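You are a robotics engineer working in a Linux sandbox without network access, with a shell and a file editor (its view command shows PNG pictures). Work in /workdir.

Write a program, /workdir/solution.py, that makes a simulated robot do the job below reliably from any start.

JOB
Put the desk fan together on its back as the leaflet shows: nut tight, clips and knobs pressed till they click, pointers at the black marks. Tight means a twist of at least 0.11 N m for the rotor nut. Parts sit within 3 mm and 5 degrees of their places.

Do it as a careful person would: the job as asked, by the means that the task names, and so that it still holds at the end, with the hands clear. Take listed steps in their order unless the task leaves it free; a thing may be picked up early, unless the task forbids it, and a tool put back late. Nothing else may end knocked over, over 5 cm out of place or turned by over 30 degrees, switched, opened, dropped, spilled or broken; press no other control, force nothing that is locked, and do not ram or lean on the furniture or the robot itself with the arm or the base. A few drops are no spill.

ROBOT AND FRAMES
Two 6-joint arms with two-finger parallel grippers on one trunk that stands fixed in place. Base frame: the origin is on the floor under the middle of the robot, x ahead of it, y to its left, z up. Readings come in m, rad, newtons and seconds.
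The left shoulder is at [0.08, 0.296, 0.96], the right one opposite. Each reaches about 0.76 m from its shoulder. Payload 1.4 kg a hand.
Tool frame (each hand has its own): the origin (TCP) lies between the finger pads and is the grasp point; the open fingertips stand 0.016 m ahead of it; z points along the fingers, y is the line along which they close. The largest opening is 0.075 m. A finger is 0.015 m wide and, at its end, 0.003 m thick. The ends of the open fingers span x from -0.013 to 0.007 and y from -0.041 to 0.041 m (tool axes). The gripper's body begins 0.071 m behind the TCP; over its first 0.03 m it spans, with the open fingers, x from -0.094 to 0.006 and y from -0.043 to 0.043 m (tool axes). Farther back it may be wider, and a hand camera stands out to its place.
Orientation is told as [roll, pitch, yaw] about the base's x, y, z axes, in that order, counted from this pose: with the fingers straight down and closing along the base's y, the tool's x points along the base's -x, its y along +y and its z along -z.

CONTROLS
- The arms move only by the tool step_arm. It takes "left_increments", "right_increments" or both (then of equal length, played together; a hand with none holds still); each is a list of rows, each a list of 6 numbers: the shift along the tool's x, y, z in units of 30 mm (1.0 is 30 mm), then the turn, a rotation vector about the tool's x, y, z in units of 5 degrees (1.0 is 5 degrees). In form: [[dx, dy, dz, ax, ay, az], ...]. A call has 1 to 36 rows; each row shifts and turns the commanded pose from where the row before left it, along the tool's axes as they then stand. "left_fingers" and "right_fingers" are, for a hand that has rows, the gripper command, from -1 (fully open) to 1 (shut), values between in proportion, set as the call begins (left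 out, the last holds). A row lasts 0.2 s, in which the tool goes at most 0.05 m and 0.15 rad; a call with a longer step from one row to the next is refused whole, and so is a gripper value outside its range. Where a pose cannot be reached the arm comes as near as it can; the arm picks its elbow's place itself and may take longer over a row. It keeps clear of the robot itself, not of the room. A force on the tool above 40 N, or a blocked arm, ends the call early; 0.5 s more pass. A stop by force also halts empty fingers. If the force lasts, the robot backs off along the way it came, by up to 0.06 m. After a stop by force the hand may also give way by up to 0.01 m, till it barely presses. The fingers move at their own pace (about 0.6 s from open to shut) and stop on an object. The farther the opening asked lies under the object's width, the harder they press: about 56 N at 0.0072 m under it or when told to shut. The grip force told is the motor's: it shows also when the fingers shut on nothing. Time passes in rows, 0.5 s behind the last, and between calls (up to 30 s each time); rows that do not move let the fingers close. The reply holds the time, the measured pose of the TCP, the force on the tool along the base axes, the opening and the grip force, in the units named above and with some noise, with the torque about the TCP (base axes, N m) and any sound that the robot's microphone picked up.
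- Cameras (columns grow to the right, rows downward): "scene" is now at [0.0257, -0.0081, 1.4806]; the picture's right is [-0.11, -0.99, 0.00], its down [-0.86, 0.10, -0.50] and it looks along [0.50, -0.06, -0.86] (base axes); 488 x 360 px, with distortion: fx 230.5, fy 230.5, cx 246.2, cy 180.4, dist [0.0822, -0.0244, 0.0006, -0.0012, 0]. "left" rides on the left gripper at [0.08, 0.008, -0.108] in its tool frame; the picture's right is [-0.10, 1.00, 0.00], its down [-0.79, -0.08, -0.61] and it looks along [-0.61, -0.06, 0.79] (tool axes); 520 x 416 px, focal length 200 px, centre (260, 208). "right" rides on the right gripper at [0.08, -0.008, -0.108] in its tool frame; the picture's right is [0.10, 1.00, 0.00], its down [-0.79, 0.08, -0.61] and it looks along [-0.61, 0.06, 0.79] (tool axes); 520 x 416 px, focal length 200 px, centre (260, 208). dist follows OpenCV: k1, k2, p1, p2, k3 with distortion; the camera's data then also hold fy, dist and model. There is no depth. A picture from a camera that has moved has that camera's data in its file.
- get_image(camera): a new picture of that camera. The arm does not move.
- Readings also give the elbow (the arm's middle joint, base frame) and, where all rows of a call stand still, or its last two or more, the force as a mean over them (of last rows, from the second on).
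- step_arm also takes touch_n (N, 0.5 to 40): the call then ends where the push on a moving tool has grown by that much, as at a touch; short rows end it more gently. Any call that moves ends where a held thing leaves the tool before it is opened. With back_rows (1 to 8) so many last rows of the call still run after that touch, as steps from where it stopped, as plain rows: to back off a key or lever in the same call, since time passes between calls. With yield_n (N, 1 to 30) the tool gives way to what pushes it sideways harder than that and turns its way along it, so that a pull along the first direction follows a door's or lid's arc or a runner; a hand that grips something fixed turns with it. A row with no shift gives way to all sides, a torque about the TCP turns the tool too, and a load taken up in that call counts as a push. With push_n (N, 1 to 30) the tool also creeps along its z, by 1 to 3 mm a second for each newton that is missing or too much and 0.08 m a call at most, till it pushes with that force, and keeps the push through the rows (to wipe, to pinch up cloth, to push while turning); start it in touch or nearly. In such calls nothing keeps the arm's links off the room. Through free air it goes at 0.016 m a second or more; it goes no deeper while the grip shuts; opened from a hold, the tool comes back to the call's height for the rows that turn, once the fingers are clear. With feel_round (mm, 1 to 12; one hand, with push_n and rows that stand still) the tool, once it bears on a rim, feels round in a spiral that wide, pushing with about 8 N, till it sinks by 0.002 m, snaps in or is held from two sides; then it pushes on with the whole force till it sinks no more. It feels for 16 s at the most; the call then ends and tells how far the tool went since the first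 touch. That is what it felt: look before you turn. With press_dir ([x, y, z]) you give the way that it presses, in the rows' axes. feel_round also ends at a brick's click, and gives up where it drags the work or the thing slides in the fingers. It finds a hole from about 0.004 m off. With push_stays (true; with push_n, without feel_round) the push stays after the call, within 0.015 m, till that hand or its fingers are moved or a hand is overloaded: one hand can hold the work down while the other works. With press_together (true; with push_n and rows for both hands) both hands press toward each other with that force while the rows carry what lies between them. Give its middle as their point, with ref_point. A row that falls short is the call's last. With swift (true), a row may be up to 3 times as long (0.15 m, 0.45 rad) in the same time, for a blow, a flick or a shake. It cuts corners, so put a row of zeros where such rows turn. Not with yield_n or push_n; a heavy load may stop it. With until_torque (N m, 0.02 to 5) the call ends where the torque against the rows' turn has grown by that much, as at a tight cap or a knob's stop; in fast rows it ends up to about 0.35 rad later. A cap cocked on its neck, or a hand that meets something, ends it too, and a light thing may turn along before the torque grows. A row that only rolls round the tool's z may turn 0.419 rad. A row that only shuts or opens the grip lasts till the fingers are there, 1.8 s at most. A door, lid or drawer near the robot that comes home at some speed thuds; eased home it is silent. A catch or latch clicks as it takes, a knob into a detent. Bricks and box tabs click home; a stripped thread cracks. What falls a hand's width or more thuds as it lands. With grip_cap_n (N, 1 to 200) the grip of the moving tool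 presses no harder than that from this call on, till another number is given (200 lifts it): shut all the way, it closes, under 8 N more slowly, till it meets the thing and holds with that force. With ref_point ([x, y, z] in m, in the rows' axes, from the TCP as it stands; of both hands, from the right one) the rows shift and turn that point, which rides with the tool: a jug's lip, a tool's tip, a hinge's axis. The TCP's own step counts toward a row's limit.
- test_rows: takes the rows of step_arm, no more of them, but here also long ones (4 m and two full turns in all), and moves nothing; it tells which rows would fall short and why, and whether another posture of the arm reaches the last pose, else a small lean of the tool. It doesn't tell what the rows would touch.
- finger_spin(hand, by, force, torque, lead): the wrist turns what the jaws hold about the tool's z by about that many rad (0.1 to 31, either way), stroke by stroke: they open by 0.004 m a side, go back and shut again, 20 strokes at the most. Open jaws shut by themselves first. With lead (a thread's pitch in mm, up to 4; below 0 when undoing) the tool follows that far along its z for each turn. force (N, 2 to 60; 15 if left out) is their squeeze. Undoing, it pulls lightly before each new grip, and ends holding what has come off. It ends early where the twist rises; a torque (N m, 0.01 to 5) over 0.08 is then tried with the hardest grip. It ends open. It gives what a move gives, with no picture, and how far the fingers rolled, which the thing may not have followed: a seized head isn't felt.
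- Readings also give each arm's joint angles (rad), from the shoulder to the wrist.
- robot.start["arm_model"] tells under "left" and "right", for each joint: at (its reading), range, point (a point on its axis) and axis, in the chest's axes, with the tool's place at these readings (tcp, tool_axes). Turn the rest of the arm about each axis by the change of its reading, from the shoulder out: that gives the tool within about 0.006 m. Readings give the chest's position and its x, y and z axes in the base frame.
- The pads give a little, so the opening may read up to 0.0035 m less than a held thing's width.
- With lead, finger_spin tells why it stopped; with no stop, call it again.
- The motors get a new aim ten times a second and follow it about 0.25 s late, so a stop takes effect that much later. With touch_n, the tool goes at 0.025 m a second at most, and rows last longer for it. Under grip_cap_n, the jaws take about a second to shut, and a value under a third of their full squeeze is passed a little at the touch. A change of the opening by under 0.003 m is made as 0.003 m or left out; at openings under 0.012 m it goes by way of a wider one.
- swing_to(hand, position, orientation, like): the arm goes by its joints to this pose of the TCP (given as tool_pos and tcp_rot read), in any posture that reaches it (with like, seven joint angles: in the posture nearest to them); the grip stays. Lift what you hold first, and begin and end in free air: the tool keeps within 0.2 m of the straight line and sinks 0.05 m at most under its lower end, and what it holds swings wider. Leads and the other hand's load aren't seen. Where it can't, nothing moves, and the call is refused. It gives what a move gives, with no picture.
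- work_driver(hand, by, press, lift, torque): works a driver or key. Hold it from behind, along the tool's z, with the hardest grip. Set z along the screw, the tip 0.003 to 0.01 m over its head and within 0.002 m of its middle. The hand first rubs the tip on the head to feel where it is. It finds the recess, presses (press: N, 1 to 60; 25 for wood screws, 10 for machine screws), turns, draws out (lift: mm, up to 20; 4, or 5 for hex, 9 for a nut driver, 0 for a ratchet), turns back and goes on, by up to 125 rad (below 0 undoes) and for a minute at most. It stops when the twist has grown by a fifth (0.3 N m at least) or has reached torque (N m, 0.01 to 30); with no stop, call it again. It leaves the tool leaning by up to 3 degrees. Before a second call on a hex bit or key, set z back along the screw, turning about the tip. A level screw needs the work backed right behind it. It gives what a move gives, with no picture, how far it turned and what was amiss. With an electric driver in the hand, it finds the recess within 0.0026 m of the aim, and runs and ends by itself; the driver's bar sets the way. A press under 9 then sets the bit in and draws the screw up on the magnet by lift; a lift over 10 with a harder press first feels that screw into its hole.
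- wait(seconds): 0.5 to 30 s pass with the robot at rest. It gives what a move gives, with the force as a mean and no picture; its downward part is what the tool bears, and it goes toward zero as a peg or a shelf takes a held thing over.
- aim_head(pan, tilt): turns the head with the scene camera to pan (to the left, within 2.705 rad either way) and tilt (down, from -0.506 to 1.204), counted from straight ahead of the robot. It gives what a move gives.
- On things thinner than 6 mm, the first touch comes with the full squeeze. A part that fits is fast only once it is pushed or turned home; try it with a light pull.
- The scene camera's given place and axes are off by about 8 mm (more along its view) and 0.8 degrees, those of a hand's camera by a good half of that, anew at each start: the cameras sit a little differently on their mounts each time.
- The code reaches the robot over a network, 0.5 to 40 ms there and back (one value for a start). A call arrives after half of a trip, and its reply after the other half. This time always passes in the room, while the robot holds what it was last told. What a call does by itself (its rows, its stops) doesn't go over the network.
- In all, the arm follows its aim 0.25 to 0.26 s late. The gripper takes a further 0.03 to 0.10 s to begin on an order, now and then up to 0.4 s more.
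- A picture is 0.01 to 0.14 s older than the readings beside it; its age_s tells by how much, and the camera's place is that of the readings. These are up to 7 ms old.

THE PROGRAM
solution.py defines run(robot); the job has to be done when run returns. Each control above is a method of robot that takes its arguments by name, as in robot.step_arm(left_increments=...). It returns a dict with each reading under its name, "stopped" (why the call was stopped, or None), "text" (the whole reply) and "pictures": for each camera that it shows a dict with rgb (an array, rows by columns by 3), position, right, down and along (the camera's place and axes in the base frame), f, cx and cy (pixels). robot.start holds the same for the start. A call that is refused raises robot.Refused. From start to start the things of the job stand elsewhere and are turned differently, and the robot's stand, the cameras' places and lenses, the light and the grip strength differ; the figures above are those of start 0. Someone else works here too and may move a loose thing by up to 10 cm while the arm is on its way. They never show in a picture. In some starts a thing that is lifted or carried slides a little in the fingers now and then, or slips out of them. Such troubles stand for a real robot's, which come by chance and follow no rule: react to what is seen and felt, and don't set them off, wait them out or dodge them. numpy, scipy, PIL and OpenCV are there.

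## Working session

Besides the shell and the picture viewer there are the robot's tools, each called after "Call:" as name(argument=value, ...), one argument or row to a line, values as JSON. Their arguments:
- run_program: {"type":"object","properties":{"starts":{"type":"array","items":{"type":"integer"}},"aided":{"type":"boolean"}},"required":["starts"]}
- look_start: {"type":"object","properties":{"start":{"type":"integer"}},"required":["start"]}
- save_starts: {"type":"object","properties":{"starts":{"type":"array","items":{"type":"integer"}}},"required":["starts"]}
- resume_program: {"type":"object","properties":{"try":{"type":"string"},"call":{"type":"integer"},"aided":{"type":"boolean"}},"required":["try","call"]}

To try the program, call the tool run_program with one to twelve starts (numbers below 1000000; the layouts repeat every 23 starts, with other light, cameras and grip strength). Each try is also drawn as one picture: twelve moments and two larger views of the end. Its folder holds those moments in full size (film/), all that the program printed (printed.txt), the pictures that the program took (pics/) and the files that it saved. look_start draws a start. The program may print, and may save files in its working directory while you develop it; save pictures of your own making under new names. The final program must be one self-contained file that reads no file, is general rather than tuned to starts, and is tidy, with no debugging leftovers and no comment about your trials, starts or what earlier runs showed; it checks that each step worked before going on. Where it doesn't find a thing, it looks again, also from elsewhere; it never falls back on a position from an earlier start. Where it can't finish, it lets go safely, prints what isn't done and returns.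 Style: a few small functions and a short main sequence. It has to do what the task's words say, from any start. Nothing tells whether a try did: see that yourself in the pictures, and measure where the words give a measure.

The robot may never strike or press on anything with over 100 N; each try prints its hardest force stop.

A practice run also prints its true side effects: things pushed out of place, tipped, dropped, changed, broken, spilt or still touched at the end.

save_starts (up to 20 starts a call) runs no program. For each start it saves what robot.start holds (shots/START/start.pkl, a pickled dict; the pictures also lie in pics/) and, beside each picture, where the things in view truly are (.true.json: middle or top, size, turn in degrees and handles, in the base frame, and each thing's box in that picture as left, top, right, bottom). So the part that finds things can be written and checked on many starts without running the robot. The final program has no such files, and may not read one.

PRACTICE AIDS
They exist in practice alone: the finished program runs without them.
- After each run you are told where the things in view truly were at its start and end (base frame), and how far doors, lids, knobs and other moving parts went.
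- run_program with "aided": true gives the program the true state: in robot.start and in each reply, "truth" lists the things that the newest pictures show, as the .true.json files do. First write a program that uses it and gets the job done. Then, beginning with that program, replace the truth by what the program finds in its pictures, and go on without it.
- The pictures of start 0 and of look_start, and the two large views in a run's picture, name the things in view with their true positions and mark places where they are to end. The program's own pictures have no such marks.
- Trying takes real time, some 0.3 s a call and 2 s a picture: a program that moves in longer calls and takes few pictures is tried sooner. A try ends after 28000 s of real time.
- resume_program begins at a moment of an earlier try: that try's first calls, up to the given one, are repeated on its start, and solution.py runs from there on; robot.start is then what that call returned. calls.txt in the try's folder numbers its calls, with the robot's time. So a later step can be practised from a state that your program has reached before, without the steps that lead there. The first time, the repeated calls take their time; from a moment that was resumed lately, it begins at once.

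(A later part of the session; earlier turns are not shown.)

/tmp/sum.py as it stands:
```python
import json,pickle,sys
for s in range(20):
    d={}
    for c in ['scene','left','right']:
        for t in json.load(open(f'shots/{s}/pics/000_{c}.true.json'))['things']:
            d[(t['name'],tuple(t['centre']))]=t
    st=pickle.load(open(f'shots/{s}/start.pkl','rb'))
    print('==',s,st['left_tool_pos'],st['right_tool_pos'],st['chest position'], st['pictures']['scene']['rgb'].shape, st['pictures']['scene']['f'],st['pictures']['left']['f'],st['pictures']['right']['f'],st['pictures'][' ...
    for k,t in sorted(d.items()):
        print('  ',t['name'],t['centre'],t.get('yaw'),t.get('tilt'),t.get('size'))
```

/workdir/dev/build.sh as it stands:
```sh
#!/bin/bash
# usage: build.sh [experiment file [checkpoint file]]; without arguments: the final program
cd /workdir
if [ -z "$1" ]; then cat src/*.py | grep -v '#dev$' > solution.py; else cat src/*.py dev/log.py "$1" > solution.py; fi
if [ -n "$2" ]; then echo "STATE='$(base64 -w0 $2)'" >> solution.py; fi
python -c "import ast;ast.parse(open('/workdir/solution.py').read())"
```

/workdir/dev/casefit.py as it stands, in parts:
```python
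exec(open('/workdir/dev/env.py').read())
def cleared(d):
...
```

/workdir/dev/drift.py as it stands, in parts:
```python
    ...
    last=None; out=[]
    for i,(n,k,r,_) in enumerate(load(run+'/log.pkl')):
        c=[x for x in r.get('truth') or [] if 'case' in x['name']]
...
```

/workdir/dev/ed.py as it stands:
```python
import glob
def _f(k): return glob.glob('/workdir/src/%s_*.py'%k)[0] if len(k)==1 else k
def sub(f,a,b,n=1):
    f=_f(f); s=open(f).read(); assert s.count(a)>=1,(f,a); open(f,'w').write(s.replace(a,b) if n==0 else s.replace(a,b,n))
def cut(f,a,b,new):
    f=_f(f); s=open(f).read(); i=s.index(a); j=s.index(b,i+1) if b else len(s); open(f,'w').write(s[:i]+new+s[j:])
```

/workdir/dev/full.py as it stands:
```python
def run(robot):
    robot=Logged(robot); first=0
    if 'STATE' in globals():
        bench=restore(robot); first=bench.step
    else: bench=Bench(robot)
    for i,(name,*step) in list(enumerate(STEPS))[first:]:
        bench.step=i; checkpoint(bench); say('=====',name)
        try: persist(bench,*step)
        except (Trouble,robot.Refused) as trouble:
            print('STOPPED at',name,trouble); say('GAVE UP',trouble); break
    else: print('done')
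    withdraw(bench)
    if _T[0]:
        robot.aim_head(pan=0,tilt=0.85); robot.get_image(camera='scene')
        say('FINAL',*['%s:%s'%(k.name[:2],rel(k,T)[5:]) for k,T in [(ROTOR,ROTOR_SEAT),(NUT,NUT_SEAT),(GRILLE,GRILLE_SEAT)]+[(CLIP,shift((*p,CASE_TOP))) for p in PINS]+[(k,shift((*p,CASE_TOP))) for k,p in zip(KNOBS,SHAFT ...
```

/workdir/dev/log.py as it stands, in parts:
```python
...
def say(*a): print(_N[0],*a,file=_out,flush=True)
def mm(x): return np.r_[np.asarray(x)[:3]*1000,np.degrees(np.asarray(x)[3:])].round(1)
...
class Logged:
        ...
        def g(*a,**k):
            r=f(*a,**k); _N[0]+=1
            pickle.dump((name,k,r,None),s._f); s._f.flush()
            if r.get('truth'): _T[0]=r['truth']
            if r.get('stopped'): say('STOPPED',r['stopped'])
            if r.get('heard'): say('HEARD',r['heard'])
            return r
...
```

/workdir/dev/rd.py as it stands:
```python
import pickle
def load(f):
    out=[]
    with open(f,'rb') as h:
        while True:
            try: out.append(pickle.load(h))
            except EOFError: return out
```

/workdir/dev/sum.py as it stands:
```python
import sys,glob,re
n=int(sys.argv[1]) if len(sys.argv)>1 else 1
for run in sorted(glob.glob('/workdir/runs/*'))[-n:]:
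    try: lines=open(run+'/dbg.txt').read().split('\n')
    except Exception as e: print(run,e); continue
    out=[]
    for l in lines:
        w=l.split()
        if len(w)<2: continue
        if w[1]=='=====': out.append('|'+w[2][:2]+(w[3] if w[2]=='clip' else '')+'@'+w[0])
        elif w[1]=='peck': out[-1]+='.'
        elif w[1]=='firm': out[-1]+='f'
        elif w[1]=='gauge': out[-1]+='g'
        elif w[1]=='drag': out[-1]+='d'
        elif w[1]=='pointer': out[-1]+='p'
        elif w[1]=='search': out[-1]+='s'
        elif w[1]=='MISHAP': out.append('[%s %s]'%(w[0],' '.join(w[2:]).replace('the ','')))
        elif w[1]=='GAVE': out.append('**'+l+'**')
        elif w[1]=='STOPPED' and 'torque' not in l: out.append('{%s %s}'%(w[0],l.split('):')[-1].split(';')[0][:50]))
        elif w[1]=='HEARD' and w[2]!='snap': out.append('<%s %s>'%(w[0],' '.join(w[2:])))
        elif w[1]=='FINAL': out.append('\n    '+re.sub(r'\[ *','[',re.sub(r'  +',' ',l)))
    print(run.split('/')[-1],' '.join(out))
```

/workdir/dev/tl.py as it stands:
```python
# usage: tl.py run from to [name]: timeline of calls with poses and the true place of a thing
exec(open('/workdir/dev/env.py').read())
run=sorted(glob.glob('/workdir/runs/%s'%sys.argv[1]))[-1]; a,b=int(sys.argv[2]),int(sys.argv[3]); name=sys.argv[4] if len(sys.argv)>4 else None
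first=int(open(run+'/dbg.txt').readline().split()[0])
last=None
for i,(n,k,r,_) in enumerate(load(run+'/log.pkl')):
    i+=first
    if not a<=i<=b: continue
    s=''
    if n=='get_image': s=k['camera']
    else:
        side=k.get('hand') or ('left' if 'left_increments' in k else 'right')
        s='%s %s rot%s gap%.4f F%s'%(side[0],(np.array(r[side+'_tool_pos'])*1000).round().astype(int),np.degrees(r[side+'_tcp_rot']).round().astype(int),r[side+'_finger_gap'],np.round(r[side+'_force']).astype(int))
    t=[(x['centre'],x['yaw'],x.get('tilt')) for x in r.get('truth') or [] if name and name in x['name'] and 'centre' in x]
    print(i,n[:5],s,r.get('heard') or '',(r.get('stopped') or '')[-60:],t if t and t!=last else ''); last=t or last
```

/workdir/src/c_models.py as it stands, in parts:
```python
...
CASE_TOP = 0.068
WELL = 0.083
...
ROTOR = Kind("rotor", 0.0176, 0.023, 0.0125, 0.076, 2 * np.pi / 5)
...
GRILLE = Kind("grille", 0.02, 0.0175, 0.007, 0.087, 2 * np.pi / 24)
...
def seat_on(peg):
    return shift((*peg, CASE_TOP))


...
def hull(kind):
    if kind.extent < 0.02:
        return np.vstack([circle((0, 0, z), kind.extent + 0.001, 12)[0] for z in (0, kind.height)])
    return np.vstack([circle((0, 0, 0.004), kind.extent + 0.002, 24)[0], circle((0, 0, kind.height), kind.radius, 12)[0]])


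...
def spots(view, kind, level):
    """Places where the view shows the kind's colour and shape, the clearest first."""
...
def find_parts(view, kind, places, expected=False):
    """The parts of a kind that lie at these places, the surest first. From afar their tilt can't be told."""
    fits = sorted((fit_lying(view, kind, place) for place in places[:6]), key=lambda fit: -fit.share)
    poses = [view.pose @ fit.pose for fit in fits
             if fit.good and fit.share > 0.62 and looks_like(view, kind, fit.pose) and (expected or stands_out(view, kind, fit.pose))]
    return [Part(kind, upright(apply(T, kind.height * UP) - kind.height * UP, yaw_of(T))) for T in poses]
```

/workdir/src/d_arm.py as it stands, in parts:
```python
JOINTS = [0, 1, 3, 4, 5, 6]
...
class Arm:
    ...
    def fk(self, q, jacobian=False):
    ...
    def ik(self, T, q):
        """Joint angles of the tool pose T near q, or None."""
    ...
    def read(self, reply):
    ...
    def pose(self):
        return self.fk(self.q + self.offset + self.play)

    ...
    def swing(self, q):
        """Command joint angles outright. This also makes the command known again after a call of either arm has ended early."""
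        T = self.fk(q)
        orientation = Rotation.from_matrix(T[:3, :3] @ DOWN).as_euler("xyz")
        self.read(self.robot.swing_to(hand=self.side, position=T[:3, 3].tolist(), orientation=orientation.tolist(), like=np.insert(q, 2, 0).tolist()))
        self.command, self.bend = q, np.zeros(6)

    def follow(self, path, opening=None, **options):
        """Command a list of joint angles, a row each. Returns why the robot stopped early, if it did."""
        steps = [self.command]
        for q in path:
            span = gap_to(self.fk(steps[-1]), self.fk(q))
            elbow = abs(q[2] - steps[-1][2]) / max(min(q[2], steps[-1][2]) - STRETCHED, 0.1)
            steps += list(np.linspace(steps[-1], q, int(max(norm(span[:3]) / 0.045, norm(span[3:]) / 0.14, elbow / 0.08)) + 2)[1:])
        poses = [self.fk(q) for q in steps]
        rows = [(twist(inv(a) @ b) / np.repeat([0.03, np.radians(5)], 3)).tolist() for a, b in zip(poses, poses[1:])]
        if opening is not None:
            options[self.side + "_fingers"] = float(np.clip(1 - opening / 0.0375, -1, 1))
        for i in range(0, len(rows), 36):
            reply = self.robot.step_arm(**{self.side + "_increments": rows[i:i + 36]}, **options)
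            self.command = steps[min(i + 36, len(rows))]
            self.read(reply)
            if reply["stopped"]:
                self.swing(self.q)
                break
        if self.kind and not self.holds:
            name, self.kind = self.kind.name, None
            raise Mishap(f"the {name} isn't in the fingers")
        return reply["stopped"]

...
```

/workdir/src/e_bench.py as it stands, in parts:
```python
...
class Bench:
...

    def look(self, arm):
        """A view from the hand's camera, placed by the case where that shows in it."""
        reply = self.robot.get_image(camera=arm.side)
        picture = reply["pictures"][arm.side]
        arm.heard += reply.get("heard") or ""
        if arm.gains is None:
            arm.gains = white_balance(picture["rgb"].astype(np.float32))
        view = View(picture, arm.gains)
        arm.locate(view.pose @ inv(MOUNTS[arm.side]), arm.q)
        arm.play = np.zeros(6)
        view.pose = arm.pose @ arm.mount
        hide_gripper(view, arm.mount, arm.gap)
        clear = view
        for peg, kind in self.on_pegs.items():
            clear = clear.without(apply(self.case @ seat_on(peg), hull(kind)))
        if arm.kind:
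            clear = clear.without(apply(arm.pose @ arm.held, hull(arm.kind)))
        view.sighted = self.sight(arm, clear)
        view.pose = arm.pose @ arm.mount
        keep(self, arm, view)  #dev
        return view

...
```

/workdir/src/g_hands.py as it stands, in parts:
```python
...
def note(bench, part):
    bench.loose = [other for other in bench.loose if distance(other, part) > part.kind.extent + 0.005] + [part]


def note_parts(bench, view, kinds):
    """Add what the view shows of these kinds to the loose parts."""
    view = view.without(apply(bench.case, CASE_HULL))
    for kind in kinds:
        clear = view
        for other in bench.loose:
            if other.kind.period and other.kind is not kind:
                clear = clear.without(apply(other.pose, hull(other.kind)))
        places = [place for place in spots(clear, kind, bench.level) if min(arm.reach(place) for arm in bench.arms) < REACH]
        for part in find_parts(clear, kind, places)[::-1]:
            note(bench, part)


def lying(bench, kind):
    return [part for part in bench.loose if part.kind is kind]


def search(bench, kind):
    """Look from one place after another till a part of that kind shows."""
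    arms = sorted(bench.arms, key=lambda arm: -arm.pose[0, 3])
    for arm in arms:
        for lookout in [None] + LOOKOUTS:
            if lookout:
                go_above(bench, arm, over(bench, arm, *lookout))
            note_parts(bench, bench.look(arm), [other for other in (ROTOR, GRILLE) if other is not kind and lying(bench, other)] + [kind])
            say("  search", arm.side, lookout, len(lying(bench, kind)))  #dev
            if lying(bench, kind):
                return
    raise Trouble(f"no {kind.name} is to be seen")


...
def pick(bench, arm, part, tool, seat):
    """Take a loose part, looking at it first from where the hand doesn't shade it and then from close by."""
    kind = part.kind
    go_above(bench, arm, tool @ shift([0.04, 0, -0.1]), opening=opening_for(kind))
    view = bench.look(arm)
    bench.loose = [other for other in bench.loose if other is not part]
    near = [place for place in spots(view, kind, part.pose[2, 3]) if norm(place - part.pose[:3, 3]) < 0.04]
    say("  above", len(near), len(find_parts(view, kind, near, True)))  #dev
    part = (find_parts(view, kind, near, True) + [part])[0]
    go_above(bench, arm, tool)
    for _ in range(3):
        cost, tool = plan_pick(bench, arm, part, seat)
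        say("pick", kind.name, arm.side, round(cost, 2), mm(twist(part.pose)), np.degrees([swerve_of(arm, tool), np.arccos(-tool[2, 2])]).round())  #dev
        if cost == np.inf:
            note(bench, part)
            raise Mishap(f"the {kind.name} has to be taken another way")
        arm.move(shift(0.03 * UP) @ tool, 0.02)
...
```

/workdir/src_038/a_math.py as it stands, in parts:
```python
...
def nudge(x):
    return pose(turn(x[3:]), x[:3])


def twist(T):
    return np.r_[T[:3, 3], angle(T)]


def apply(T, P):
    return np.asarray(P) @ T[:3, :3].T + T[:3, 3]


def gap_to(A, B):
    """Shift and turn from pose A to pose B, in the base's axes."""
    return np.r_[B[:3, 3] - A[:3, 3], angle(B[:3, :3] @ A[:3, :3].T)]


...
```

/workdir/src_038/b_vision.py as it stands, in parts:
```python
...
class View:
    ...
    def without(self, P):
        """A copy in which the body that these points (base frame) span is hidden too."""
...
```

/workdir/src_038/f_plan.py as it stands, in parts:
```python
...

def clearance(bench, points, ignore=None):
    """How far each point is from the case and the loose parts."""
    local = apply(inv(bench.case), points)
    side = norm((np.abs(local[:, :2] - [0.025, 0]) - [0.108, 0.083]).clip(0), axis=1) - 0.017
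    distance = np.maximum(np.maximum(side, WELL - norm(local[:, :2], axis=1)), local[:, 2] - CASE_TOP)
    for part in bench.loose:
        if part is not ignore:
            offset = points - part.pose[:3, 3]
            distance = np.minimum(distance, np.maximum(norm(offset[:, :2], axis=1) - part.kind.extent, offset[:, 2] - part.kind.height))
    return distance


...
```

```bash
cd /workdir && cat > /tmp/edit4.py <<'EOF'
exec(open('/workdir/dev/ed.py').read())
sub('e','''        clear = view
        for peg, kind in self.on_pegs.items():
            clear = clear.without(apply(self.case @ seat_on(peg), hull(kind)))
''','''        clear = self.without_fitted(view)
''')
sub('e','''    def look(self, arm):''','''    def without_fitted(self, view):
        for peg, kind in self.on_pegs.items():
            view = view.without(apply(self.case @ seat_on(peg), hull(kind)))
        return view

    def look(self, arm):''')
sub('g','''def lying(''','''def note_fallen(bench, view, kind):
    """Add a part that has fallen onto the case."""
    view = bench.without_fitted(view)
    places = [place for place in spots(view, kind, bench.level + CASE_TOP) if beside_case(apply(inv(bench.case), place)) < 0]
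    for part in find_parts(view, kind, places)[:1]:
        note(bench, part)


def lying(''')
sub('g','''            note_parts(bench, bench.look(arm), [other for other in (ROTOR, GRILLE) if other is not kind and lying(bench, other)] + [kind])
''','''            view = bench.look(arm)
            note_parts(bench, view, [other for other in (ROTOR, GRILLE) if other is not kind and lying(bench, other)] + [kind])
            if view.sighted and not lying(bench, kind):
                note_fallen(bench, view, kind)
''')
sub('f','''    side = norm((np.abs(local[:, :2] - [0.025, 0]) - [0.108, 0.083]).clip(0), axis=1) - 0.017
    distance = np.maximum(np.maximum(side, WELL''','''    distance = np.maximum(np.maximum(beside_case(local), WELL''')
sub('f','''def clearance(''','''def beside_case(P):
    """How far points in the case's frame lie outside its outline."""
    return norm((np.abs(P[..., :2] - [0.025, 0]) - [0.108, 0.083]).clip(0), axis=-1) - 0.017


def clearance(''')
EOF
python /tmp/edit4.py
cat > dev/drops.py <<'EOF'
# dev: let parts fall on the way, to test the recovery
exec(open('/workdir/dev/full.py').read()) if False else None
_follow=Arm.follow; _plan={}
def _dropping(self,path,opening=None,**o):
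    path=list(path)
    if self.kind and self.kind.name in _plan and self.pose[2,3]>0.85 and opening is None and norm((self.fk(path[-1])-self.pose)[:2,3])>0.07:
        f=_plan.pop(self.kind.name); k=int(round(f*(len(path)-1)))
        if k: _follow(self,path[:k])
        kind,self.kind=self.kind,None
        say('DROP',kind.name,f,mm(twist(self.pose))[:3])
        _follow(self,path[k:k+2],0.05); self.kind=kind
        return _follow(self,[self.command],0)
    return _follow(self,path,opening,**o)
Arm.follow=_dropping
_run=run
def run(robot):
    r=np.random.default_rng(int(robot.start['left_tool_pos'][0]*1e4))
    for k,hi in (('rotor',0.15),('nut',0.4),('grille',0.3),('clip',1),('blue knob',1),('orange knob',1)):
        if r.random()<0.7: _plan[k]=round(r.random()*hi,2)
    _run(robot)
EOF
cat dev/full.py dev/drops.py | grep -v "if False else" > /tmp/drops.py; dev/build.sh /tmp/drops.py
```

```text
(no output)
```

Call:
run_program(
  starts=[48,49,50,51],
  aided=true,
)

```text
start 48: the program ran to its end; ended at 977 s after 559 calls; force stops 0; side effects: none; picture: runs/041_start48/film.png
truly, at the start (base frame, m): fan rotor middle [0.649, 0.211, 0.76], turned -90.0 degrees; front grille middle [0.645, -0.22, 0.758], turned -90.0 degrees; rotor nut middle [0.535, 0.15, 0.755], turned -180.0 degrees; grille clip middle [0.51, -0.15, 0.754], turned -180.0 degrees; grille clip middle [0.495, -0.215, 0.754], turned -180.0 degrees; grille clip middle [0.604, -0.408, 0.746], turned -69.0 degrees; grille clip middle [0.49, 0.21, 0.754], turned -180.0 degrees; speed knob middle [0.535, 0.275, 0.756], turned -55.0 degrees; timer knob middle [0.475, 0.275, 0.756], turned -55.0 degrees; room door lever middle [0.339, -0.684, 1.021], turned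 to -0.0 degrees (shut 0.0, open 40.0); yellow t-shirt middle [0.593, 0.46, 0.792], its own corners (two of the hem, then the upper outer ends) [[0.703, 0.486, 0.795], [0.7, 0.41, 0.789], [0.621, 0.393, 0.791], [0.624, 0.523, 0.792]], the middle of its top edge [0.705, 0.462, 0.791], 27% lying open; folded t-shirt middle [0.613, 0.452, 0.771], turned -89.0 degrees; folded t-shirt middle [0.611, 0.455, 0.75], turned -91.0 degrees; desk fan case middle [0.595, 0.0, 0.786], turned -90.0 degrees
truly, at the end (base frame, m): fan rotor middle [0.525, 0.011, 0.782], turned -29.0 degrees; front grille middle [0.523, 0.014, 0.82], turned -61.0 degrees; rotor nut middle [0.523, 0.013, 0.802], turned -66.0 degrees; grille clip middle [0.593, 0.082, 0.822], turned 179.0 degrees; grille clip middle [0.452, -0.057, 0.822], turned -165.0 degrees; grille clip middle [0.592, -0.058, 0.822], turned -39.0 degrees; grille clip middle [0.453, 0.083, 0.822], turned -153.0 degrees; speed knob middle [0.498, 0.185, 0.756], turned 15.0 degrees; timer knob middle [0.475, 0.275, 0.756], turned -55.0 degrees; yellow t-shirt middle [0.593, 0.46, 0.792], its own corners (two of the hem, then the upper outer ends) [[0.703, 0.486, 0.795], [0.7, 0.41, 0.789], [0.621, 0.393, 0.791], [0.624, 0.523, 0.792]], the middle of its top edge [0.705, 0.462, 0.791], 27% lying open; folded t-shirt middle [0.613, 0.452, 0.771], turned -89.0 degrees; folded t-shirt middle [0.611, 0.455, 0.75], turned -91.0 degrees; desk fan case middle [0.523, 0.038, 0.786], turned -1.0 degrees
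truly, parts that move: room door lever turns from 0 (shut) to 40 (open) degrees: -0 at the start, -0 to -0 on the way, -0 at the end
Trying again: the nut isn't in the fingers.
Trying again: the grille isn't in the fingers.
Trying again: the clip isn't in the fingers.
Trying again: the blue knob isn't in the fingers.
STOPPED at blue knob no blue knob is to be seen

start 49: the program ran to its end; ended at 970 s after 593 calls; force stops 0; side effects: none; picture: runs/041_start49/film.png
truly, at the start (base frame, m): fan rotor middle [0.649, 0.261, 0.76], turned -90.0 degrees; front grille middle [0.645, -0.17, 0.758], turned -90.0 degrees; rotor nut middle [0.535, 0.2, 0.755], turned 180.0 degrees; grille clip middle [0.51, -0.1, 0.754], turned 180.0 degrees; grille clip middle [0.504, -0.254, 0.754], turned 11.0 degrees; grille clip middle [0.52, -0.34, 0.746], turned 44.0 degrees; grille clip middle [0.49, 0.26, 0.754], turned 180.0 degrees; timer knob middle [0.438, 0.345, 0.753], turned -91.0 degrees; room door lever middle [0.338, -0.634, 1.021], turned to -0.0 degrees (shut 0.0, open 40.0); desk fan case middle [0.595, 0.05, 0.786], turned -90.0 degrees; drying board middle [0.595, 0.05, 0.744], turned -90.0 degrees; yellow t-shirt middle [0.593, 0.51, 0.792], its own corners (two of the hem, then the upper outer ends) [[0.704, 0.535, 0.795], [0.701, 0.46, 0.789], [0.621, 0.443, 0.791], [0.624, 0.573, 0.792]], the middle of its top edge [0.705, 0.512, 0.791], 27% lying open
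truly, at the end (base frame, m): fan rotor middle [0.532, 0.056, 0.782], turned -3.0 degrees; front grille middle [0.528, 0.056, 0.82], turned -62.0 degrees; rotor nut middle [0.528, 0.057, 0.802], turned -122.0 degrees; grille clip middle [0.601, 0.124, 0.822], turned 162.0 degrees; grille clip middle [0.456, -0.011, 0.822], turned 37.0 degrees; grille clip middle [0.596, -0.016, 0.822], turned 72.0 degrees; grille clip middle [0.461, 0.129, 0.822], turned 103.0 degrees; speed knob middle [0.488, 0.18, 0.824], turned -1.0 degrees; timer knob middle [0.503, 0.281, 0.756], turned -80.0 degrees; room door lever middle [0.338, -0.634, 1.021], turned to -0.0 degrees (shut 0.0, open 40.0); yellow t-shirt middle [0.593, 0.51, 0.792], its own corners (two of the hem, then the upper outer ends) [[0.704, 0.535, 0.795], [0.701, 0.46, 0.789], [0.621, 0.443, 0.791], [0.624, 0.573, 0.792]], the middle of its top edge [0.705, 0.512, 0.791], 27% lying open; desk fan case middle [0.529, 0.082, 0.786], turned -2.0 degrees; folded t-shirt middle [0.613, 0.502, 0.771], turned -89.0 degrees; folded t-shirt middle [0.611, 0.505, 0.75], turned -91.0 degrees
truly, parts that move: room door lever turns from 0 (shut) to 40 (open) degrees: -0 at the start, -0 to -0 on the way, -0 at the end
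Trying again: the rotor isn't in the fingers.
Trying again: the grille isn't in the fingers.
Trying again: the clip isn't where it was.
Trying again: the clip isn't in the fingers.
Trying again: the clip has to be taken another way.
Trying again: the blue knob isn't in the fingers.
Trying again: the orange knob isn't in the fingers.
STOPPED at orange knob no orange knob is to be seen

start 50: the program ran to its end; ended at 915 s after 581 calls; force stops 0; side effects: none; picture: runs/041_start50/film.png
truly, at the start (base frame, m): fan rotor middle [0.649, 0.161, 0.76], turned -90.0 degrees; front grille middle [0.645, -0.27, 0.758], turned -90.0 degrees; rotor nut middle [0.535, 0.1, 0.755], turned -180.0 degrees; grille clip middle [0.51, -0.2, 0.754], turned -180.0 degrees; grille clip middle [0.495, -0.265, 0.754], turned -180.0 degrees; grille clip middle [0.634, -0.427, 0.746], turned 140.0 degrees; grille clip middle [0.49, 0.16, 0.754], turned -180.0 degrees; speed knob middle [0.535, 0.225, 0.756], turned -55.0 degrees; timer knob middle [0.475, 0.225, 0.756], turned -55.0 degrees; desk fan case middle [0.595, -0.05, 0.786], turned -90.0 degrees; drying board middle [0.595, -0.05, 0.744], turned -90.0 degrees; yellow t-shirt middle [0.593, 0.41, 0.792], its own corners (two of the hem, then the upper outer ends) [[0.703, 0.436, 0.795], [0.7, 0.36, 0.789], [0.621, 0.343, 0.791], [0.624, 0.473, 0.792]], the middle of its top edge [0.705, 0.412, 0.791], 27% lying open
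truly, at the end (base frame, m): fan rotor middle [0.521, -0.038, 0.782], turned -99.0 degrees; front grille middle [0.521, -0.034, 0.82], turned -58.0 degrees; rotor nut middle [0.522, -0.034, 0.802], turned -102.0 degrees; grille clip middle [0.594, -0.101, 0.822], turned -177.0 degrees; grille clip middle [0.454, -0.106, 0.822], turned -162.0 degrees; grille clip middle [0.59, 0.039, 0.822], turned -174.0 degrees; grille clip middle [0.45, 0.034, 0.822], turned 175.0 degrees; speed knob middle [0.474, 0.087, 0.824], turned 2.0 degrees; timer knob middle [0.563, 0.09, 0.824], turned 2.0 degrees; yellow t-shirt middle [0.593, 0.41, 0.792], its own corners (two of the hem, then the upper outer ends) [[0.703, 0.436, 0.795], [0.7, 0.36, 0.789], [0.621, 0.343, 0.791], [0.624, 0.473, 0.792]], the middle of its top edge [0.705, 0.412, 0.791], 27% lying open; folded t-shirt middle [0.613, 0.402, 0.771], turned -89.0 degrees; folded t-shirt middle [0.611, 0.405, 0.75], turned -91.0 degrees
truly, parts that move: room door lever turns from 0 (shut) to 40 (open) degrees: -0 at the start, -0 to -0 on the way, -0 at the end
Trying again: the rotor isn't in the fingers.
Trying again: the nut isn't in the fingers.
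Trying again: the clip isn't in the fingers.
done

start 51: the program crashed; ended at 906 s after 509 calls; force stops 0; side effects: none; picture: runs/041_start51/film.png
truly, at the start (base frame, m): fan rotor middle [0.649, 0.211, 0.76], turned -90.0 degrees; front grille middle [0.645, -0.22, 0.758], turned -90.0 degrees; rotor nut middle [0.535, 0.15, 0.755], turned -180.0 degrees; grille clip middle [0.51, -0.15, 0.754], turned -180.0 degrees; grille clip middle [0.495, -0.215, 0.754], turned -180.0 degrees; grille clip middle [0.488, -0.294, 0.754], turned 37.0 degrees; grille clip middle [0.49, 0.21, 0.754], turned -180.0 degrees; speed knob middle [0.535, 0.275, 0.756], turned -55.0 degrees; timer knob middle [0.474, 0.311, 0.756], turned -73.0 degrees; yellow t-shirt middle [0.593, 0.46, 0.792], its own corners (two of the hem, then the upper outer ends) [[0.703, 0.486, 0.795], [0.7, 0.41, 0.789], [0.621, 0.393, 0.791], [0.624, 0.523, 0.792]], the middle of its top edge [0.705, 0.462, 0.791], 27% lying open; folded t-shirt middle [0.613, 0.452, 0.771], turned -89.0 degrees; folded t-shirt middle [0.611, 0.455, 0.75], turned -91.0 degrees; desk fan case middle [0.595, 0.0, 0.786], turned -90.0 degrees; drying board middle [0.595, 0.0, 0.744], turned -90.0 degrees
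truly, at the end (base frame, m): fan rotor middle [0.527, 0.009, 0.782], turned -2.0 degrees; front grille middle [0.523, 0.009, 0.82], turned -62.0 degrees; rotor nut middle [0.524, 0.009, 0.802], turned -99.0 degrees; grille clip middle [0.596, 0.077, 0.822], turned 159.0 degrees; grille clip middle [0.592, -0.063, 0.822], turned -166.0 degrees; grille clip middle [0.452, -0.058, 0.822], turned 66.0 degrees; grille clip middle [0.456, 0.082, 0.822], turned -154.0 degrees; speed knob middle [0.497, 0.18, 0.756], turned -16.0 degrees; timer knob middle [0.474, 0.312, 0.756], turned -73.0 degrees; desk fan case middle [0.525, 0.034, 0.786], turned -2.0 degrees; drying board middle [0.595, 0.0, 0.744], turned -90.0 degrees; yellow t-shirt middle [0.593, 0.46, 0.792], its own corners (two of the hem, then the upper outer ends) [[0.703, 0.486, 0.795], [0.7, 0.41, 0.789], [0.621, 0.393, 0.791], [0.624, 0.523, 0.792]], the middle of its top edge [0.705, 0.462, 0.791], 27% lying open; folded t-shirt middle [0.613, 0.452, 0.771], turned -89.0 degrees; folded t-shirt middle [0.611, 0.455, 0.75], turned -91.0 degrees; leaflet middle [0.892, 0.292, 0.873], turned -86.0 degrees
truly, parts that move: room door lever turns from 0 (shut) to 40 (open) degrees: -0 at the start, -0 to -0 on the way, -0 at the end
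Trying again: the rotor isn't in the fingers.
Trying again: the nut isn't where it was.
Trying again: the grille isn't in the fingers.
Trying again: the clip isn't in the fingers.
Trying again: the clip is out of reach.
Trying again: the blue knob isn't in the fingers.
Trying again: the blue knob is out of reach.
Traceback (most recent call last):
  File "solution.py", line 1626, in run
    _run(robot)
    ~~~~^^^^^^^
  File "solution.py", line 1600, in run
    try: persist(bench,*step)
         ~~~~~~~^^^^^^^^^^^^^
  File "solution.py", line 1487, in persist
    return step(bench, *args)
  File "solution.py", line 1434, in snap_on
    arm = take(bench, kind, seat_on(peg))
  File "solution.py", line 1121, in take
    pick(bench, arm, part, tool, onward)
    ~~~~^^^^^^^^^^^^^^^^^^^^^^^^^^^^^^^^
  File "solution.py", line 1091, in pick
    say("pick", kind.name, arm.side, round(cost, 2), mm(twist(part.pose)), np.degrees([swerve_of(arm, tool), np.arccos(-tool[2, 2])]).round())  #dev
                                                                                       ~~~~~~~~~^^^^^^^^^^^
  File "solution.py", line 876, in swerve_of
    return wrap(np.arctan2(-T[0, 1], T[1, 1]) - arm.bearing(T[:3, 3]))
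                            ~^^^^^^
TypeError: 'NoneType' object is not subscriptable
```

```bash
cd /workdir && python dev/sum.py 4 | cut -c1-700; for s in 48 49 50 51; do echo == $s; grep "DROP\|HEARD [^s]" runs/041_start$s/dbg.txt; done; python dev/tl.py 041_start49 540 593 "timer knob" | grep "\[(\[" | cut -c1-150;  python dev/tl.py 041_start48 500 559 "speed knob" | grep "\[(\[" | cut -c1-150; python dev/tl.py 041_start51 470 509 "speed knob" | grep "\[(\[" | cut -c1-150; cat runs/041*/dbg.txt | grep settle | python -c "
import sys,re,numpy as np
v=np.array([np.array(re.search(r'\[(.*)\]',l).group(1).split(),float) for l in sys.stdin]); print(len(v),(np.linalg.norm(v,axis=1)>3).mean(),v.std(0))"
```

```text
041_start48 |su@0 |ro@21d. |nu@62 <73 thud> [74 nut isn't in fingers]ssg. |gr@289dd [330 grille isn't in fingers]s.f.f |cl1@374 <387 thud> [388 clip isn't in fingers]. {411  the arm was blocked}f |cl2@416.f |cl3@445.f |cl4@468sssssssss.f |bl@509 [521 blue knob isn't in fingers]ssssssssssssssss **556 GAVE UP no blue knob is to be seen** 
    559 FINAL ro:[-2 -2 0] t0 y-28 nu: gr:[1 0 0] t0 y-60 cl:[0 1 0] t0 y-180 cl:[-1 -1 0] t0 y-164 cl:[0 -1 0] t0 y-38 cl:[-1 1 0] t0 y-152 bl:[49 -17 -68] t180 y16 or:[139 97 -68] t0 y-54
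041_start49 |su@0 |ro@21d <45 thud> [46 rotor isn't in fingers]s. |nu@78g. |gr@262d [291 grille isn't in fingers]s. |cl1@321 [331 clip isn't where it was] [345 clip isn't in fingers].f.f |cl2@384. |cl3@409. |cl4@434sss [454 clip has to be taken another way]. |bl@489 <500 thud> [501 blue knob isn't in fingers]s. |bl@528pp |or@541 <554 thud> [555 orange knob isn't in fingers]ssssssssssssssss **590 GAVE UP no orange knob is to be seen** 
    593 FINAL ro:[-1 -4 0] t0 y-1 nu:[0 0 1] t0 y-120 gr:[-1 0 0] t0 y-60 cl:[-1 0 0] t0 y164 cl:[0 0 0] t0 y39 cl:[-1 0 0] t0 y74 cl:[0 0 0] t0 y105 bl:[-1 -1 0] t0 y1 or:[100 78 -68] t180 y-78
041_start50 |su@0 |ro@21d <48 thud> [49 rotor isn't in fingers]s. |nu@82 <92 thud> [93 nut isn't in fingers]sg. |gr@306d.f. |cl1@357 [371 clip isn't in fingers]. {398  the arm was blocked} {400  the arm was blocked} |cl2@404. |cl3@431. |cl4@454sss. |bl@488. |bl@511pp |or@524. |or@553ppp 
    581 FINAL ro: nu: gr: cl: cl: cl: cl: bl: or:
041_start51 |su@0 |ro@21d <44 thud> [45 rotor isn't in fingers]s. |nu@78 [86 nut isn't where it was]g. |gr@282dd <322 thud> [323 grille isn't in fingers]s. |cl1@352 <365 thud> [366 clip isn't in fingers]. |cl2@391. |cl3@416. |cl4@439s [440 clip is out of reach]sssssssss. |bl@486 <497 thud> [498 blue knob isn't in fingers]s [502 blue knob is out of reach]s
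== 48
72 DROP nut 0.22 [516.9 130.3 875.1]
73 HEARD thud
328 DROP grille 0.14 [ 602.  -197.   868.5]
386 DROP clip 0.25 [499.8 188.5 881. ]
387 HEARD thud
519 DROP blue knob 0.87 [484.5 171.6 880.5]
== 49
44 DROP rotor 0.09 [615.2 247.3 869. ]
45 HEARD thud
289 DROP grille 0.23 [ 609.5 -122.7  869.4]
343 DROP clip 0.78 [581.4 172.5 879.7]
499 DROP blue knob 0.37 [528.2 306.9 875.5]
500 HEARD thud
553 DROP orange knob 0.37 [486.2 279.2 878.4]
554 HEARD thud
== 50
47 DROP rotor 0.1 [619.  146.9 869.7]
48 HEARD thud
91 DROP nut 0.09 [541.3  98.9 875.7]
92 HEARD thud
369 DROP clip 0.56 [543.  104.7 878. ]
== 51
43 DROP rotor 0.1 [600.3 205.3 867.3]
44 HEARD thud
321 DROP grille 0.07 [ 601.2 -194.   870.4]
322 HEARD thud
364 DROP clip 0.01 [473.2 216.6 881.5]
365 HEARD thud
496 DROP blue knob 0.79 [486.1 184.7 879.7]
497 HEARD thud
540 step_ l [485 180 866] rot[  0  -2 -16] gap0.0418 F[-7  3 -2]   [([0.437, 0.345, 0.753], -90.0, 26)]
551 step_ l [432 342 763] rot[ 23 -41 -41] gap0.0268 F[-2  0  1]   [([0.437, 0.344, 0.754], -90.0, 25)]
552 step_ l [430 341 878] rot[ 22 -41 -41] gap0.0268 F[-1  0 -4]   [([0.434, 0.343, 0.868], -90.0, 24)]
553 step_ l [483 280 877] rot[ 14 -35 -25] gap0.0268 F[-3  2  0]   [([0.486, 0.282, 0.867], -80.0, 16)]
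554 step_ l [500 259 878] rot[ 12 -33 -20] gap0.0499 F[-4  2  0] thud  [([0.503, 0.281, 0.756], -80.0, 180)]
500 step_ l [447  80 859] rot[ -6 -42 -26] gap0.0298 F[0 1 2]   [([0.535, 0.275, 0.756], -55.0, 0)]
517 step_ l [534 276 769] rot[ -2 -11 -33] gap0.0269 F[-3  1  2]   [([0.536, 0.276, 0.756], -55.0, 1)]
518 step_ l [533 277 882] rot[ -2 -10 -33] gap0.0269 F[ 2  0 -2]   [([0.534, 0.276, 0.867], -55.0, 1)]
519 step_ l [492 166 883] rot[-4 -8 12] gap0.0269 F[ 3  0 -1]   [([0.491, 0.169, 0.867], -10.0, 1)]
520 step_ l [484 146 884] rot[-4 -8 21] gap0.0498 F[ 3 -1  1]   [([0.498, 0.185, 0.756], 15.0, 180)]
470 step_ l [505 196 889] rot[  1 -39 -62] gap0.0298 F[ 0  0 -2]   [([0.535, 0.275, 0.756], -55.0, 0)]
482 step_ l [447  80 843] rot[ -2 -38 -31] gap0.0298 F[-4  2 13]   [([0.535, 0.276, 0.756], -55.0, 0)]
483 step_ l [446  80 841] rot[ -2 -38 -31] gap0.0298 F[-4  1 17] snap  [([0.535, 0.275, 0.756], -55.0, 0)]
494 step_ l [535 277 772] rot[  0 -12 -37] gap0.0269 F[ 2 -1  3]   [([0.535, 0.276, 0.756], -55.0, 0)]
495 step_ l [533 276 883] rot[  0 -11 -37] gap0.0269 F[-6 -1 -2]   [([0.532, 0.276, 0.866], -55.0, 1)]
496 step_ l [498 177 884] rot[ -3 -11   1] gap0.0269 F[ 4 -1  0]   [([0.498, 0.181, 0.866], -17.0, 1)]
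497 step_ l [490 154 885] rot[ -3 -10  10] gap0.0498 F[-1  2 -1] thud  [([0.497, 0.18, 0.756], -16.0, 0)]
151 0.33774834437086093 [1.42230781 1.04227555 2.11715132]
```

```bash
cd /workdir && awk '/===== clip 1/,/===== clip 2/' runs/041_start50/dbg.txt | cut -c1-130; python dev/tl.py 041_start50 394 402 | cut -c1-130; awk '/===== clip 1/,/===== clip 2/' runs/041_start48/dbg.txt | tail -8 | cut -c1-130; python dev/tl.py 041_start48 408 413 | cut -c1-130; grep -h settle runs/041_start4[89]/dbg.txt | awk '{n=$1; $1=""; $2=""; if (n==p+1) printf " ->%s",$0; else printf "\n%s%s",n,$0; p=n}' | grep -- "->"
```

```text
357 ===== clip 1
362   above 2 1
363 pick clip left 2.42 [499.9 159.  743.    0.    0.    0. ] [-24.  36.]
365   refit True 56 0.86 [-0.8  1.4 -0.9  0.2  0.1 -0. ]
366    settle [-2.   0.5 -0.8]
367   gap 0.0295 [-1.2  0.2  2.2] [-2.1  0.8  0.1]
369 DROP clip 0.56 [543.  104.7 878. ]
371 MISHAP the clip isn't in the fingers
378   above 1 1
379 pick clip right 3.3 [ 644.6 -434.1  740.1    0.     0.    -0. ] [ 0. 40.]
381   refit True 54 0.84 [ 0.5 -0.6 -2.1 -0.1  0.   0. ]
382    settle [-1.8  1.4 -1.8]
383   gap 0.0294 [-2.3  1.5  1.4] [-2.7 -0.9  0. ]
386   hold False True 29 28 0.85 [ 0.5 -0.   0.8  0.   0.1 -0. ]
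388   hold False True 33 33 0.97 [-0.2  0.   0.3  0.   0.1 -0. ]
390   hover [ 2.3 -1.3 21. ]
392   hover [ 1.9 -0.6 16.4]
394   hover [ 1.3  0.8 10.3]
397   peck 0 [-0.4  0.8 -3.7] [6.  3.5 1.6] TRUE [ 0  0 -5] t1 y-176
398 STOPPED stopped in row 3 (right hand): the arm was blocked; the commanded pose is now the measured one
400 STOPPED stopped in row 4 (right hand): the arm was blocked; the commanded pose is now the measured one
400 HEARD snap
401   pressed snap [-2.7 -2.2 -0.1]
404 ===== clip 2
394 get_i right   
395 step_ r [589  28 842] rot[  6 -39  30] gap0.0294 F[-1  0  1]   
396 step_ r [585  26 835] rot[  6 -37  30] gap0.0294 F[6 4 2]   
397 get_i right   
398 step_ r [586  27 834] rot[  5 -38  30] gap0.0294 F[0 0 1]   arm was blocked; the commanded pose is now the measured one 
399 swing r [587  26 834] rot[  5 -38  30] gap0.0294 F[-4 -2  0]   
400 step_ r [587  28 832] rot[  5 -38  30] gap0.0294 F[1 1 0] snap  arm was blocked; the commanded pose is now the measured one 
401 swing r [587  28 832] rot[  5 -38  30] gap0.0294 F[-3 -2  0]   
402 step_ r [587  28 832] rot[  5 -38  30] gap0.0294 F[1 0 0]   
405   hover [0.  2.2 9. ]
407   hover [-0.2  0.8  9.1]
410   peck 0 [ 0.4  0.4 -1.8] [-3.5  1.4  4.5] TRUE [ 0  1 -2] t1 y-180
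411 STOPPED stopped in row 3 (left hand): the arm was blocked; the commanded pose is now the measured one
411 HEARD snap
413   firm 0 [ 0.  -0.2 -7.8] [ 0.5 -0.8 -0.4] TRUE [ 1  0 -8] t0 y-180
413   pressed thudsnap [ 0.5 -0.8 -0.4]
416 ===== clip 2
408 step_ l [594  84 849] rot[ -7 -41 -15] gap0.0298 F[0 0 1]   
409 step_ l [592  84 845] rot[ -7 -41 -15] gap0.0298 F[-4  1  4]   
410 get_i left   
411 step_ l [591  84 841] rot[ -7 -41 -15] gap0.0298 F[ 1  0 -1] snap  arm was blocked; the commanded pose is now the measured one
412 swing l [591  84 841] rot[ -7 -41 -15] gap0.0298 F[ 0 -1  0]   
413 get_i left   
140  [-2.8 1. -3. ] ->  [-1.5 0.9 -6. ] ->  [-2.1 2. -3.3]
162  [-2.3 -0.2 -2.2] ->  [-1.1 0.5 -1.9]
173  [-2.2 -0.3 -3.2] ->  [-1.5 0.1 -3.3] ->  [-1.6 0.1 -3.3]
185  [-1.7 -1.2 -3.3] ->  [-1. -0.2 -3.3] ->  [-1. 0.1 -3.4]
197  [-3. -0.2 -6.3] ->  [-2.5 0.4 -5.1] ->  [-2.4 0.4 -5.2]
209  [-1.9 0.4 -4.5] ->  [-2.1 0.6 -4.4] ->  [-2.1 0.5 -4.3]
221  [-2.5 -0.5 -3.5] ->  [ 0.9 -0.5 0.3]
232  [-2.6 0. -3.7] ->  [-2.2 0.5 0.1]
243  [-3. 0.4 -2.6] ->  [-2.8 0.8 -1.6] ->  [-1.3 0.7 -2.2]
255  [-2.4 0.2 -3.1] ->  [-1.7 1.5 -2.8] ->  [-2.2 0.2 -3.1]
267  [-3.7 0.4 -5.6] ->  [-3.3 0.8 -4.7] ->  [-3. 1.2 -4.7]
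198  [ 0.4 -2. 2.7] ->  [-0.5 -1.7 0.1]
209  [-2.8 -0.6 -1.3] ->  [ 2.4 -2.7 1.9] ->  [-2.9 0.7 -2.1]
231  [ 1.4 -1.2 3.2] ->  [ 1.2 -1.2 0.9]
```

```bash
cd /workdir && cat > /tmp/blk.py <<'EOF'
exec(open('/workdir/dev/env.py').read())
import types
rows=[]
for run in sorted(glob.glob('/workdir/runs/04[01]*')+glob.glob('/workdir/runs/038_start[23][3479]')+glob.glob('/workdir/runs/038_start31')):
    arms=None; cmd={}
    for i,(n,k,r,_) in enumerate(load(run+'/log.pkl')):
        if n=='start': rob=types.SimpleNamespace(start=r); arms={s:Arm(rob,s) for s in('left','right')}; continue
        if n=='swing_to':
            a=arms[k['hand']]; cmd[k['hand']]=np.array(k['like'])[JOINTS]; a.read(r)
        if n=='step_arm':
            s='left' if 'left_increments' in k else 'right'; a=arms[s]; q0=a.q.copy(); T=a.fk(cmd[s]); q=cmd[s]
            for row in k[s+'_increments']:
                T=T@nudge(np.array(row)*np.repeat([0.03,np.radians(5)],3)); q2=a.ik(T,q); q=q if q2 is None else q2
            cmd[s]=q; a.read(r)
            bl='blocked' in (r['stopped'] or '')
            if len(k[s+'_increments'])<=8 and (bl or np.abs(q-a.q).max()>0.09) and 'torque' not in (r['stopped'] or ''):
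                ref=q0 if bl else a.q; g=gap_to(a.fk(ref),T)
                rows.append((bl,run[-11:],i,q-ref,norm(g[:3]),norm(g[3:]),len(k[s+'_increments'])))
pickle.dump(rows,open('/tmp/blk.pkl','wb'))
B=[r for r in rows if r[0]]; N=[r for r in rows if not r[0]]
for r in B[:3]+sorted(B,key=lambda r:np.abs(r[3]).max())[:10]: print('B',r[1],r[2],r[3].round(3),round(r[4],3),round(r[5],3),r[6])
for key in (lambda r:abs(r[3][3]),lambda r:abs(r[3][1]),lambda r:r[4],lambda r:r[5]):
    for r in sorted(N,key=key)[-3:]: print('N',r[1],r[2],r[3].round(3),round(r[4],3),round(r[5],3),r[6])
EOF
python /tmp/blk.py
```

```text
B 038_start23 300 [-0.     0.129  0.079  0.158  0.013 -0.002] 0.126 0.366 3
B 038_start23 389 [ 0.     0.133  0.083  0.193  0.004 -0.   ] 0.14 0.409 3
B 038_start24 364 [-0.     0.134  0.083  0.196  0.007 -0.001] 0.142 0.413 3
B 041_start50 398 [ 0.002  0.104  0.061  0.13   0.018 -0.004] 0.11 0.295 3
B 041_start48 411 [-0.001  0.09   0.048  0.134  0.013 -0.003] 0.097 0.272 3
B 041_start50 400 [ 0.     0.136  0.075  0.13   0.024 -0.007] 0.134 0.342 4
B 038_start23 300 [-0.     0.129  0.079  0.158  0.013 -0.002] 0.126 0.366 3
B 038_start31 1024 [-0.002  0.1    0.058  0.17  -0.004 -0.003] 0.116 0.328 3
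B 038_start31 504 [-0.003  0.102  0.055  0.171 -0.002 -0.003] 0.116 0.328 3
B 038_start31 773 [-0.002  0.101  0.056  0.171 -0.003 -0.003] 0.116 0.329 3
B 038_start31 724 [-0.002  0.099  0.062  0.171 -0.002 -0.002] 0.118 0.332 3
B 038_start31 467 [-0.002  0.102  0.055  0.172  0.001 -0.003] 0.117 0.329 3
B 038_start31 1073 [-0.003  0.102  0.055  0.172 -0.005 -0.003] 0.116 0.329 3
N 038_start31 1271 [-0.     0.1    0.048  0.175  0.009 -0.001] 0.114 0.323 3
N 038_start31 422 [-0.001  0.102  0.044  0.176  0.003 -0.004] 0.112 0.322 3
N 038_start31 645 [-0.002  0.101  0.047  0.179 -0.005 -0.002] 0.114 0.328 3
N 038_start23 336 [-0.001  0.133  0.078  0.051  0.001  0.001] 0.097 0.262 3
N 040_start35 407 [-0.     0.148  0.085  0.129  0.01  -0.004] 0.13 0.362 3
N 038_start23 337 [ 0.     0.155  0.083  0.063  0.    -0.005] 0.11 0.302 3
N 040_start40 329 [-0.     0.13   0.065  0.141  0.013 -0.004] 0.125 0.335 3
N 041_start49 431 [-0.001  0.133  0.064  0.144 -0.016  0.004] 0.127 0.341 3
N 040_start35 407 [-0.     0.148  0.085  0.129  0.01  -0.004] 0.13 0.362 3
N 041_start49 431 [-0.001  0.133  0.064  0.144 -0.016  0.004] 0.127 0.341 3
N 038_start29 382 [ 0.001  0.126  0.073  0.151 -0.002 -0.005] 0.12 0.35 3
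N 040_start35 407 [-0.     0.148  0.085  0.129  0.01  -0.004] 0.13 0.362 3
```

```bash
cd /workdir && python - <<'EOF'
import pickle,numpy as np
rows=pickle.load(open('/tmp/blk.pkl','rb'))
np.set_printoptions(suppress=True,linewidth=150)
R=[r for r in rows if r[3][3]>0.118 and r[6]<=4 and '038_start31' not in r[1]]
print(len(R),sum(r[0] for r in R))
for r in sorted(R,key=lambda r:-r[3][3])[:45]: print('B' if r[0] else ' ',r[1],r[2],r[3].round(3),r[6])
EOF
```

```text
74 8
B 038_start29 428 [ 0.     0.114  0.081  0.238  0.021 -0.003] 3
B 038_start24 364 [-0.     0.134  0.083  0.196  0.007 -0.001] 3
B 038_start23 389 [ 0.     0.133  0.083  0.193  0.004 -0.   ] 3
B 038_start27 310 [-0.     0.136  0.082  0.186  0.011  0.002] 3
  038_start29 427 [ 0.001  0.083  0.052  0.174  0.015 -0.002] 3
  038_start29 415 [-0.     0.079  0.049  0.168  0.017 -0.   ] 3
B 038_start23 300 [-0.     0.129  0.079  0.158  0.013 -0.002] 3
  038_start23 362 [0.001 0.092 0.038 0.155 0.    0.002] 3
  038_start29 382 [ 0.001  0.126  0.073  0.151 -0.002 -0.005] 3
  038_start24 363 [-0.     0.098  0.052  0.149  0.006 -0.   ] 3
  038_start27 387 [-0.002  0.112  0.07   0.149  0.004 -0.004] 3
  038_start23 388 [-0.001  0.1    0.047  0.148  0.004  0.   ] 3
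  040_start47 322 [-0.001  0.13   0.062  0.144  0.01  -0.003] 3
  041_start49 431 [-0.001  0.133  0.064  0.144 -0.016  0.004] 3
  040_start37 412 [-0.001  0.131  0.058  0.142  0.005 -0.003] 3
  040_start42 313 [0.    0.133 0.06  0.141 0.002 0.003] 3
  040_start40 329 [-0.     0.13   0.065  0.141  0.013 -0.004] 3
  040_start36 488 [ 0.     0.126  0.066  0.14  -0.016 -0.   ] 3
  040_start39 363 [-0.     0.129  0.062  0.139  0.01  -0.003] 3
  040_start41 410 [-0.004  0.129  0.066  0.138 -0.007 -0.004] 3
  040_start39 310 [ 0.     0.13   0.068  0.137  0.002 -0.001] 3
  040_start46 325 [-0.002  0.123  0.068  0.137  0.012 -0.001] 3
  038_start27 309 [0.001 0.101 0.055 0.136 0.009 0.003] 3
  040_start46 382 [-0.001  0.08   0.046  0.135  0.005 -0.002] 3
  040_start34 364 [-0.001  0.128  0.068  0.134  0.003 -0.001] 3
  040_start42 365 [-0.     0.124  0.071  0.134 -0.    -0.002] 3
B 041_start48 411 [-0.001  0.09   0.048  0.134  0.013 -0.003] 3
  040_start46 419 [ 0.001  0.088  0.035  0.133  0.01  -0.001] 3
  040_start33 248 [-0.006  0.086  0.043  0.133  0.001 -0.   ] 3
  041_start51 483 [-0.001  0.091  0.057  0.133  0.014 -0.004] 3
  041_start51 436 [-0.     0.125  0.074  0.132  0.007 -0.002] 3
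  041_start51 387 [-0.     0.09   0.049  0.132  0.006 -0.004] 3
  040_start35 328 [-0.001  0.129  0.07   0.132  0.011 -0.001] 3
  041_start50 451 [-0.002  0.125  0.07   0.132 -0.004 -0.004] 3
  041_start49 370 [-0.003  0.086  0.05   0.131 -0.005 -0.   ] 3
  040_start36 510 [0.002 0.078 0.045 0.131 0.02  0.024] 3
  040_start34 363 [ 0.001  0.099  0.057  0.13   0.003 -0.002] 3
  040_start36 509 [-0.001  0.083  0.049  0.13   0.011 -0.   ] 3
  040_start47 321 [-0.     0.099  0.048  0.13   0.009  0.001] 3
  040_start35 406 [-0.     0.124  0.076  0.13   0.008 -0.005] 3
B 041_start50 398 [ 0.002  0.104  0.061  0.13   0.018 -0.004] 3
B 041_start50 400 [ 0.     0.136  0.075  0.13   0.024 -0.007] 4
  040_start47 378 [ 0.     0.124  0.074  0.13   0.    -0.005] 3
  040_start36 343 [-0.002  0.083  0.049  0.13   0.006 -0.002] 3
  040_start36 487 [-0.     0.096  0.047  0.13  -0.009 -0.003] 3
```

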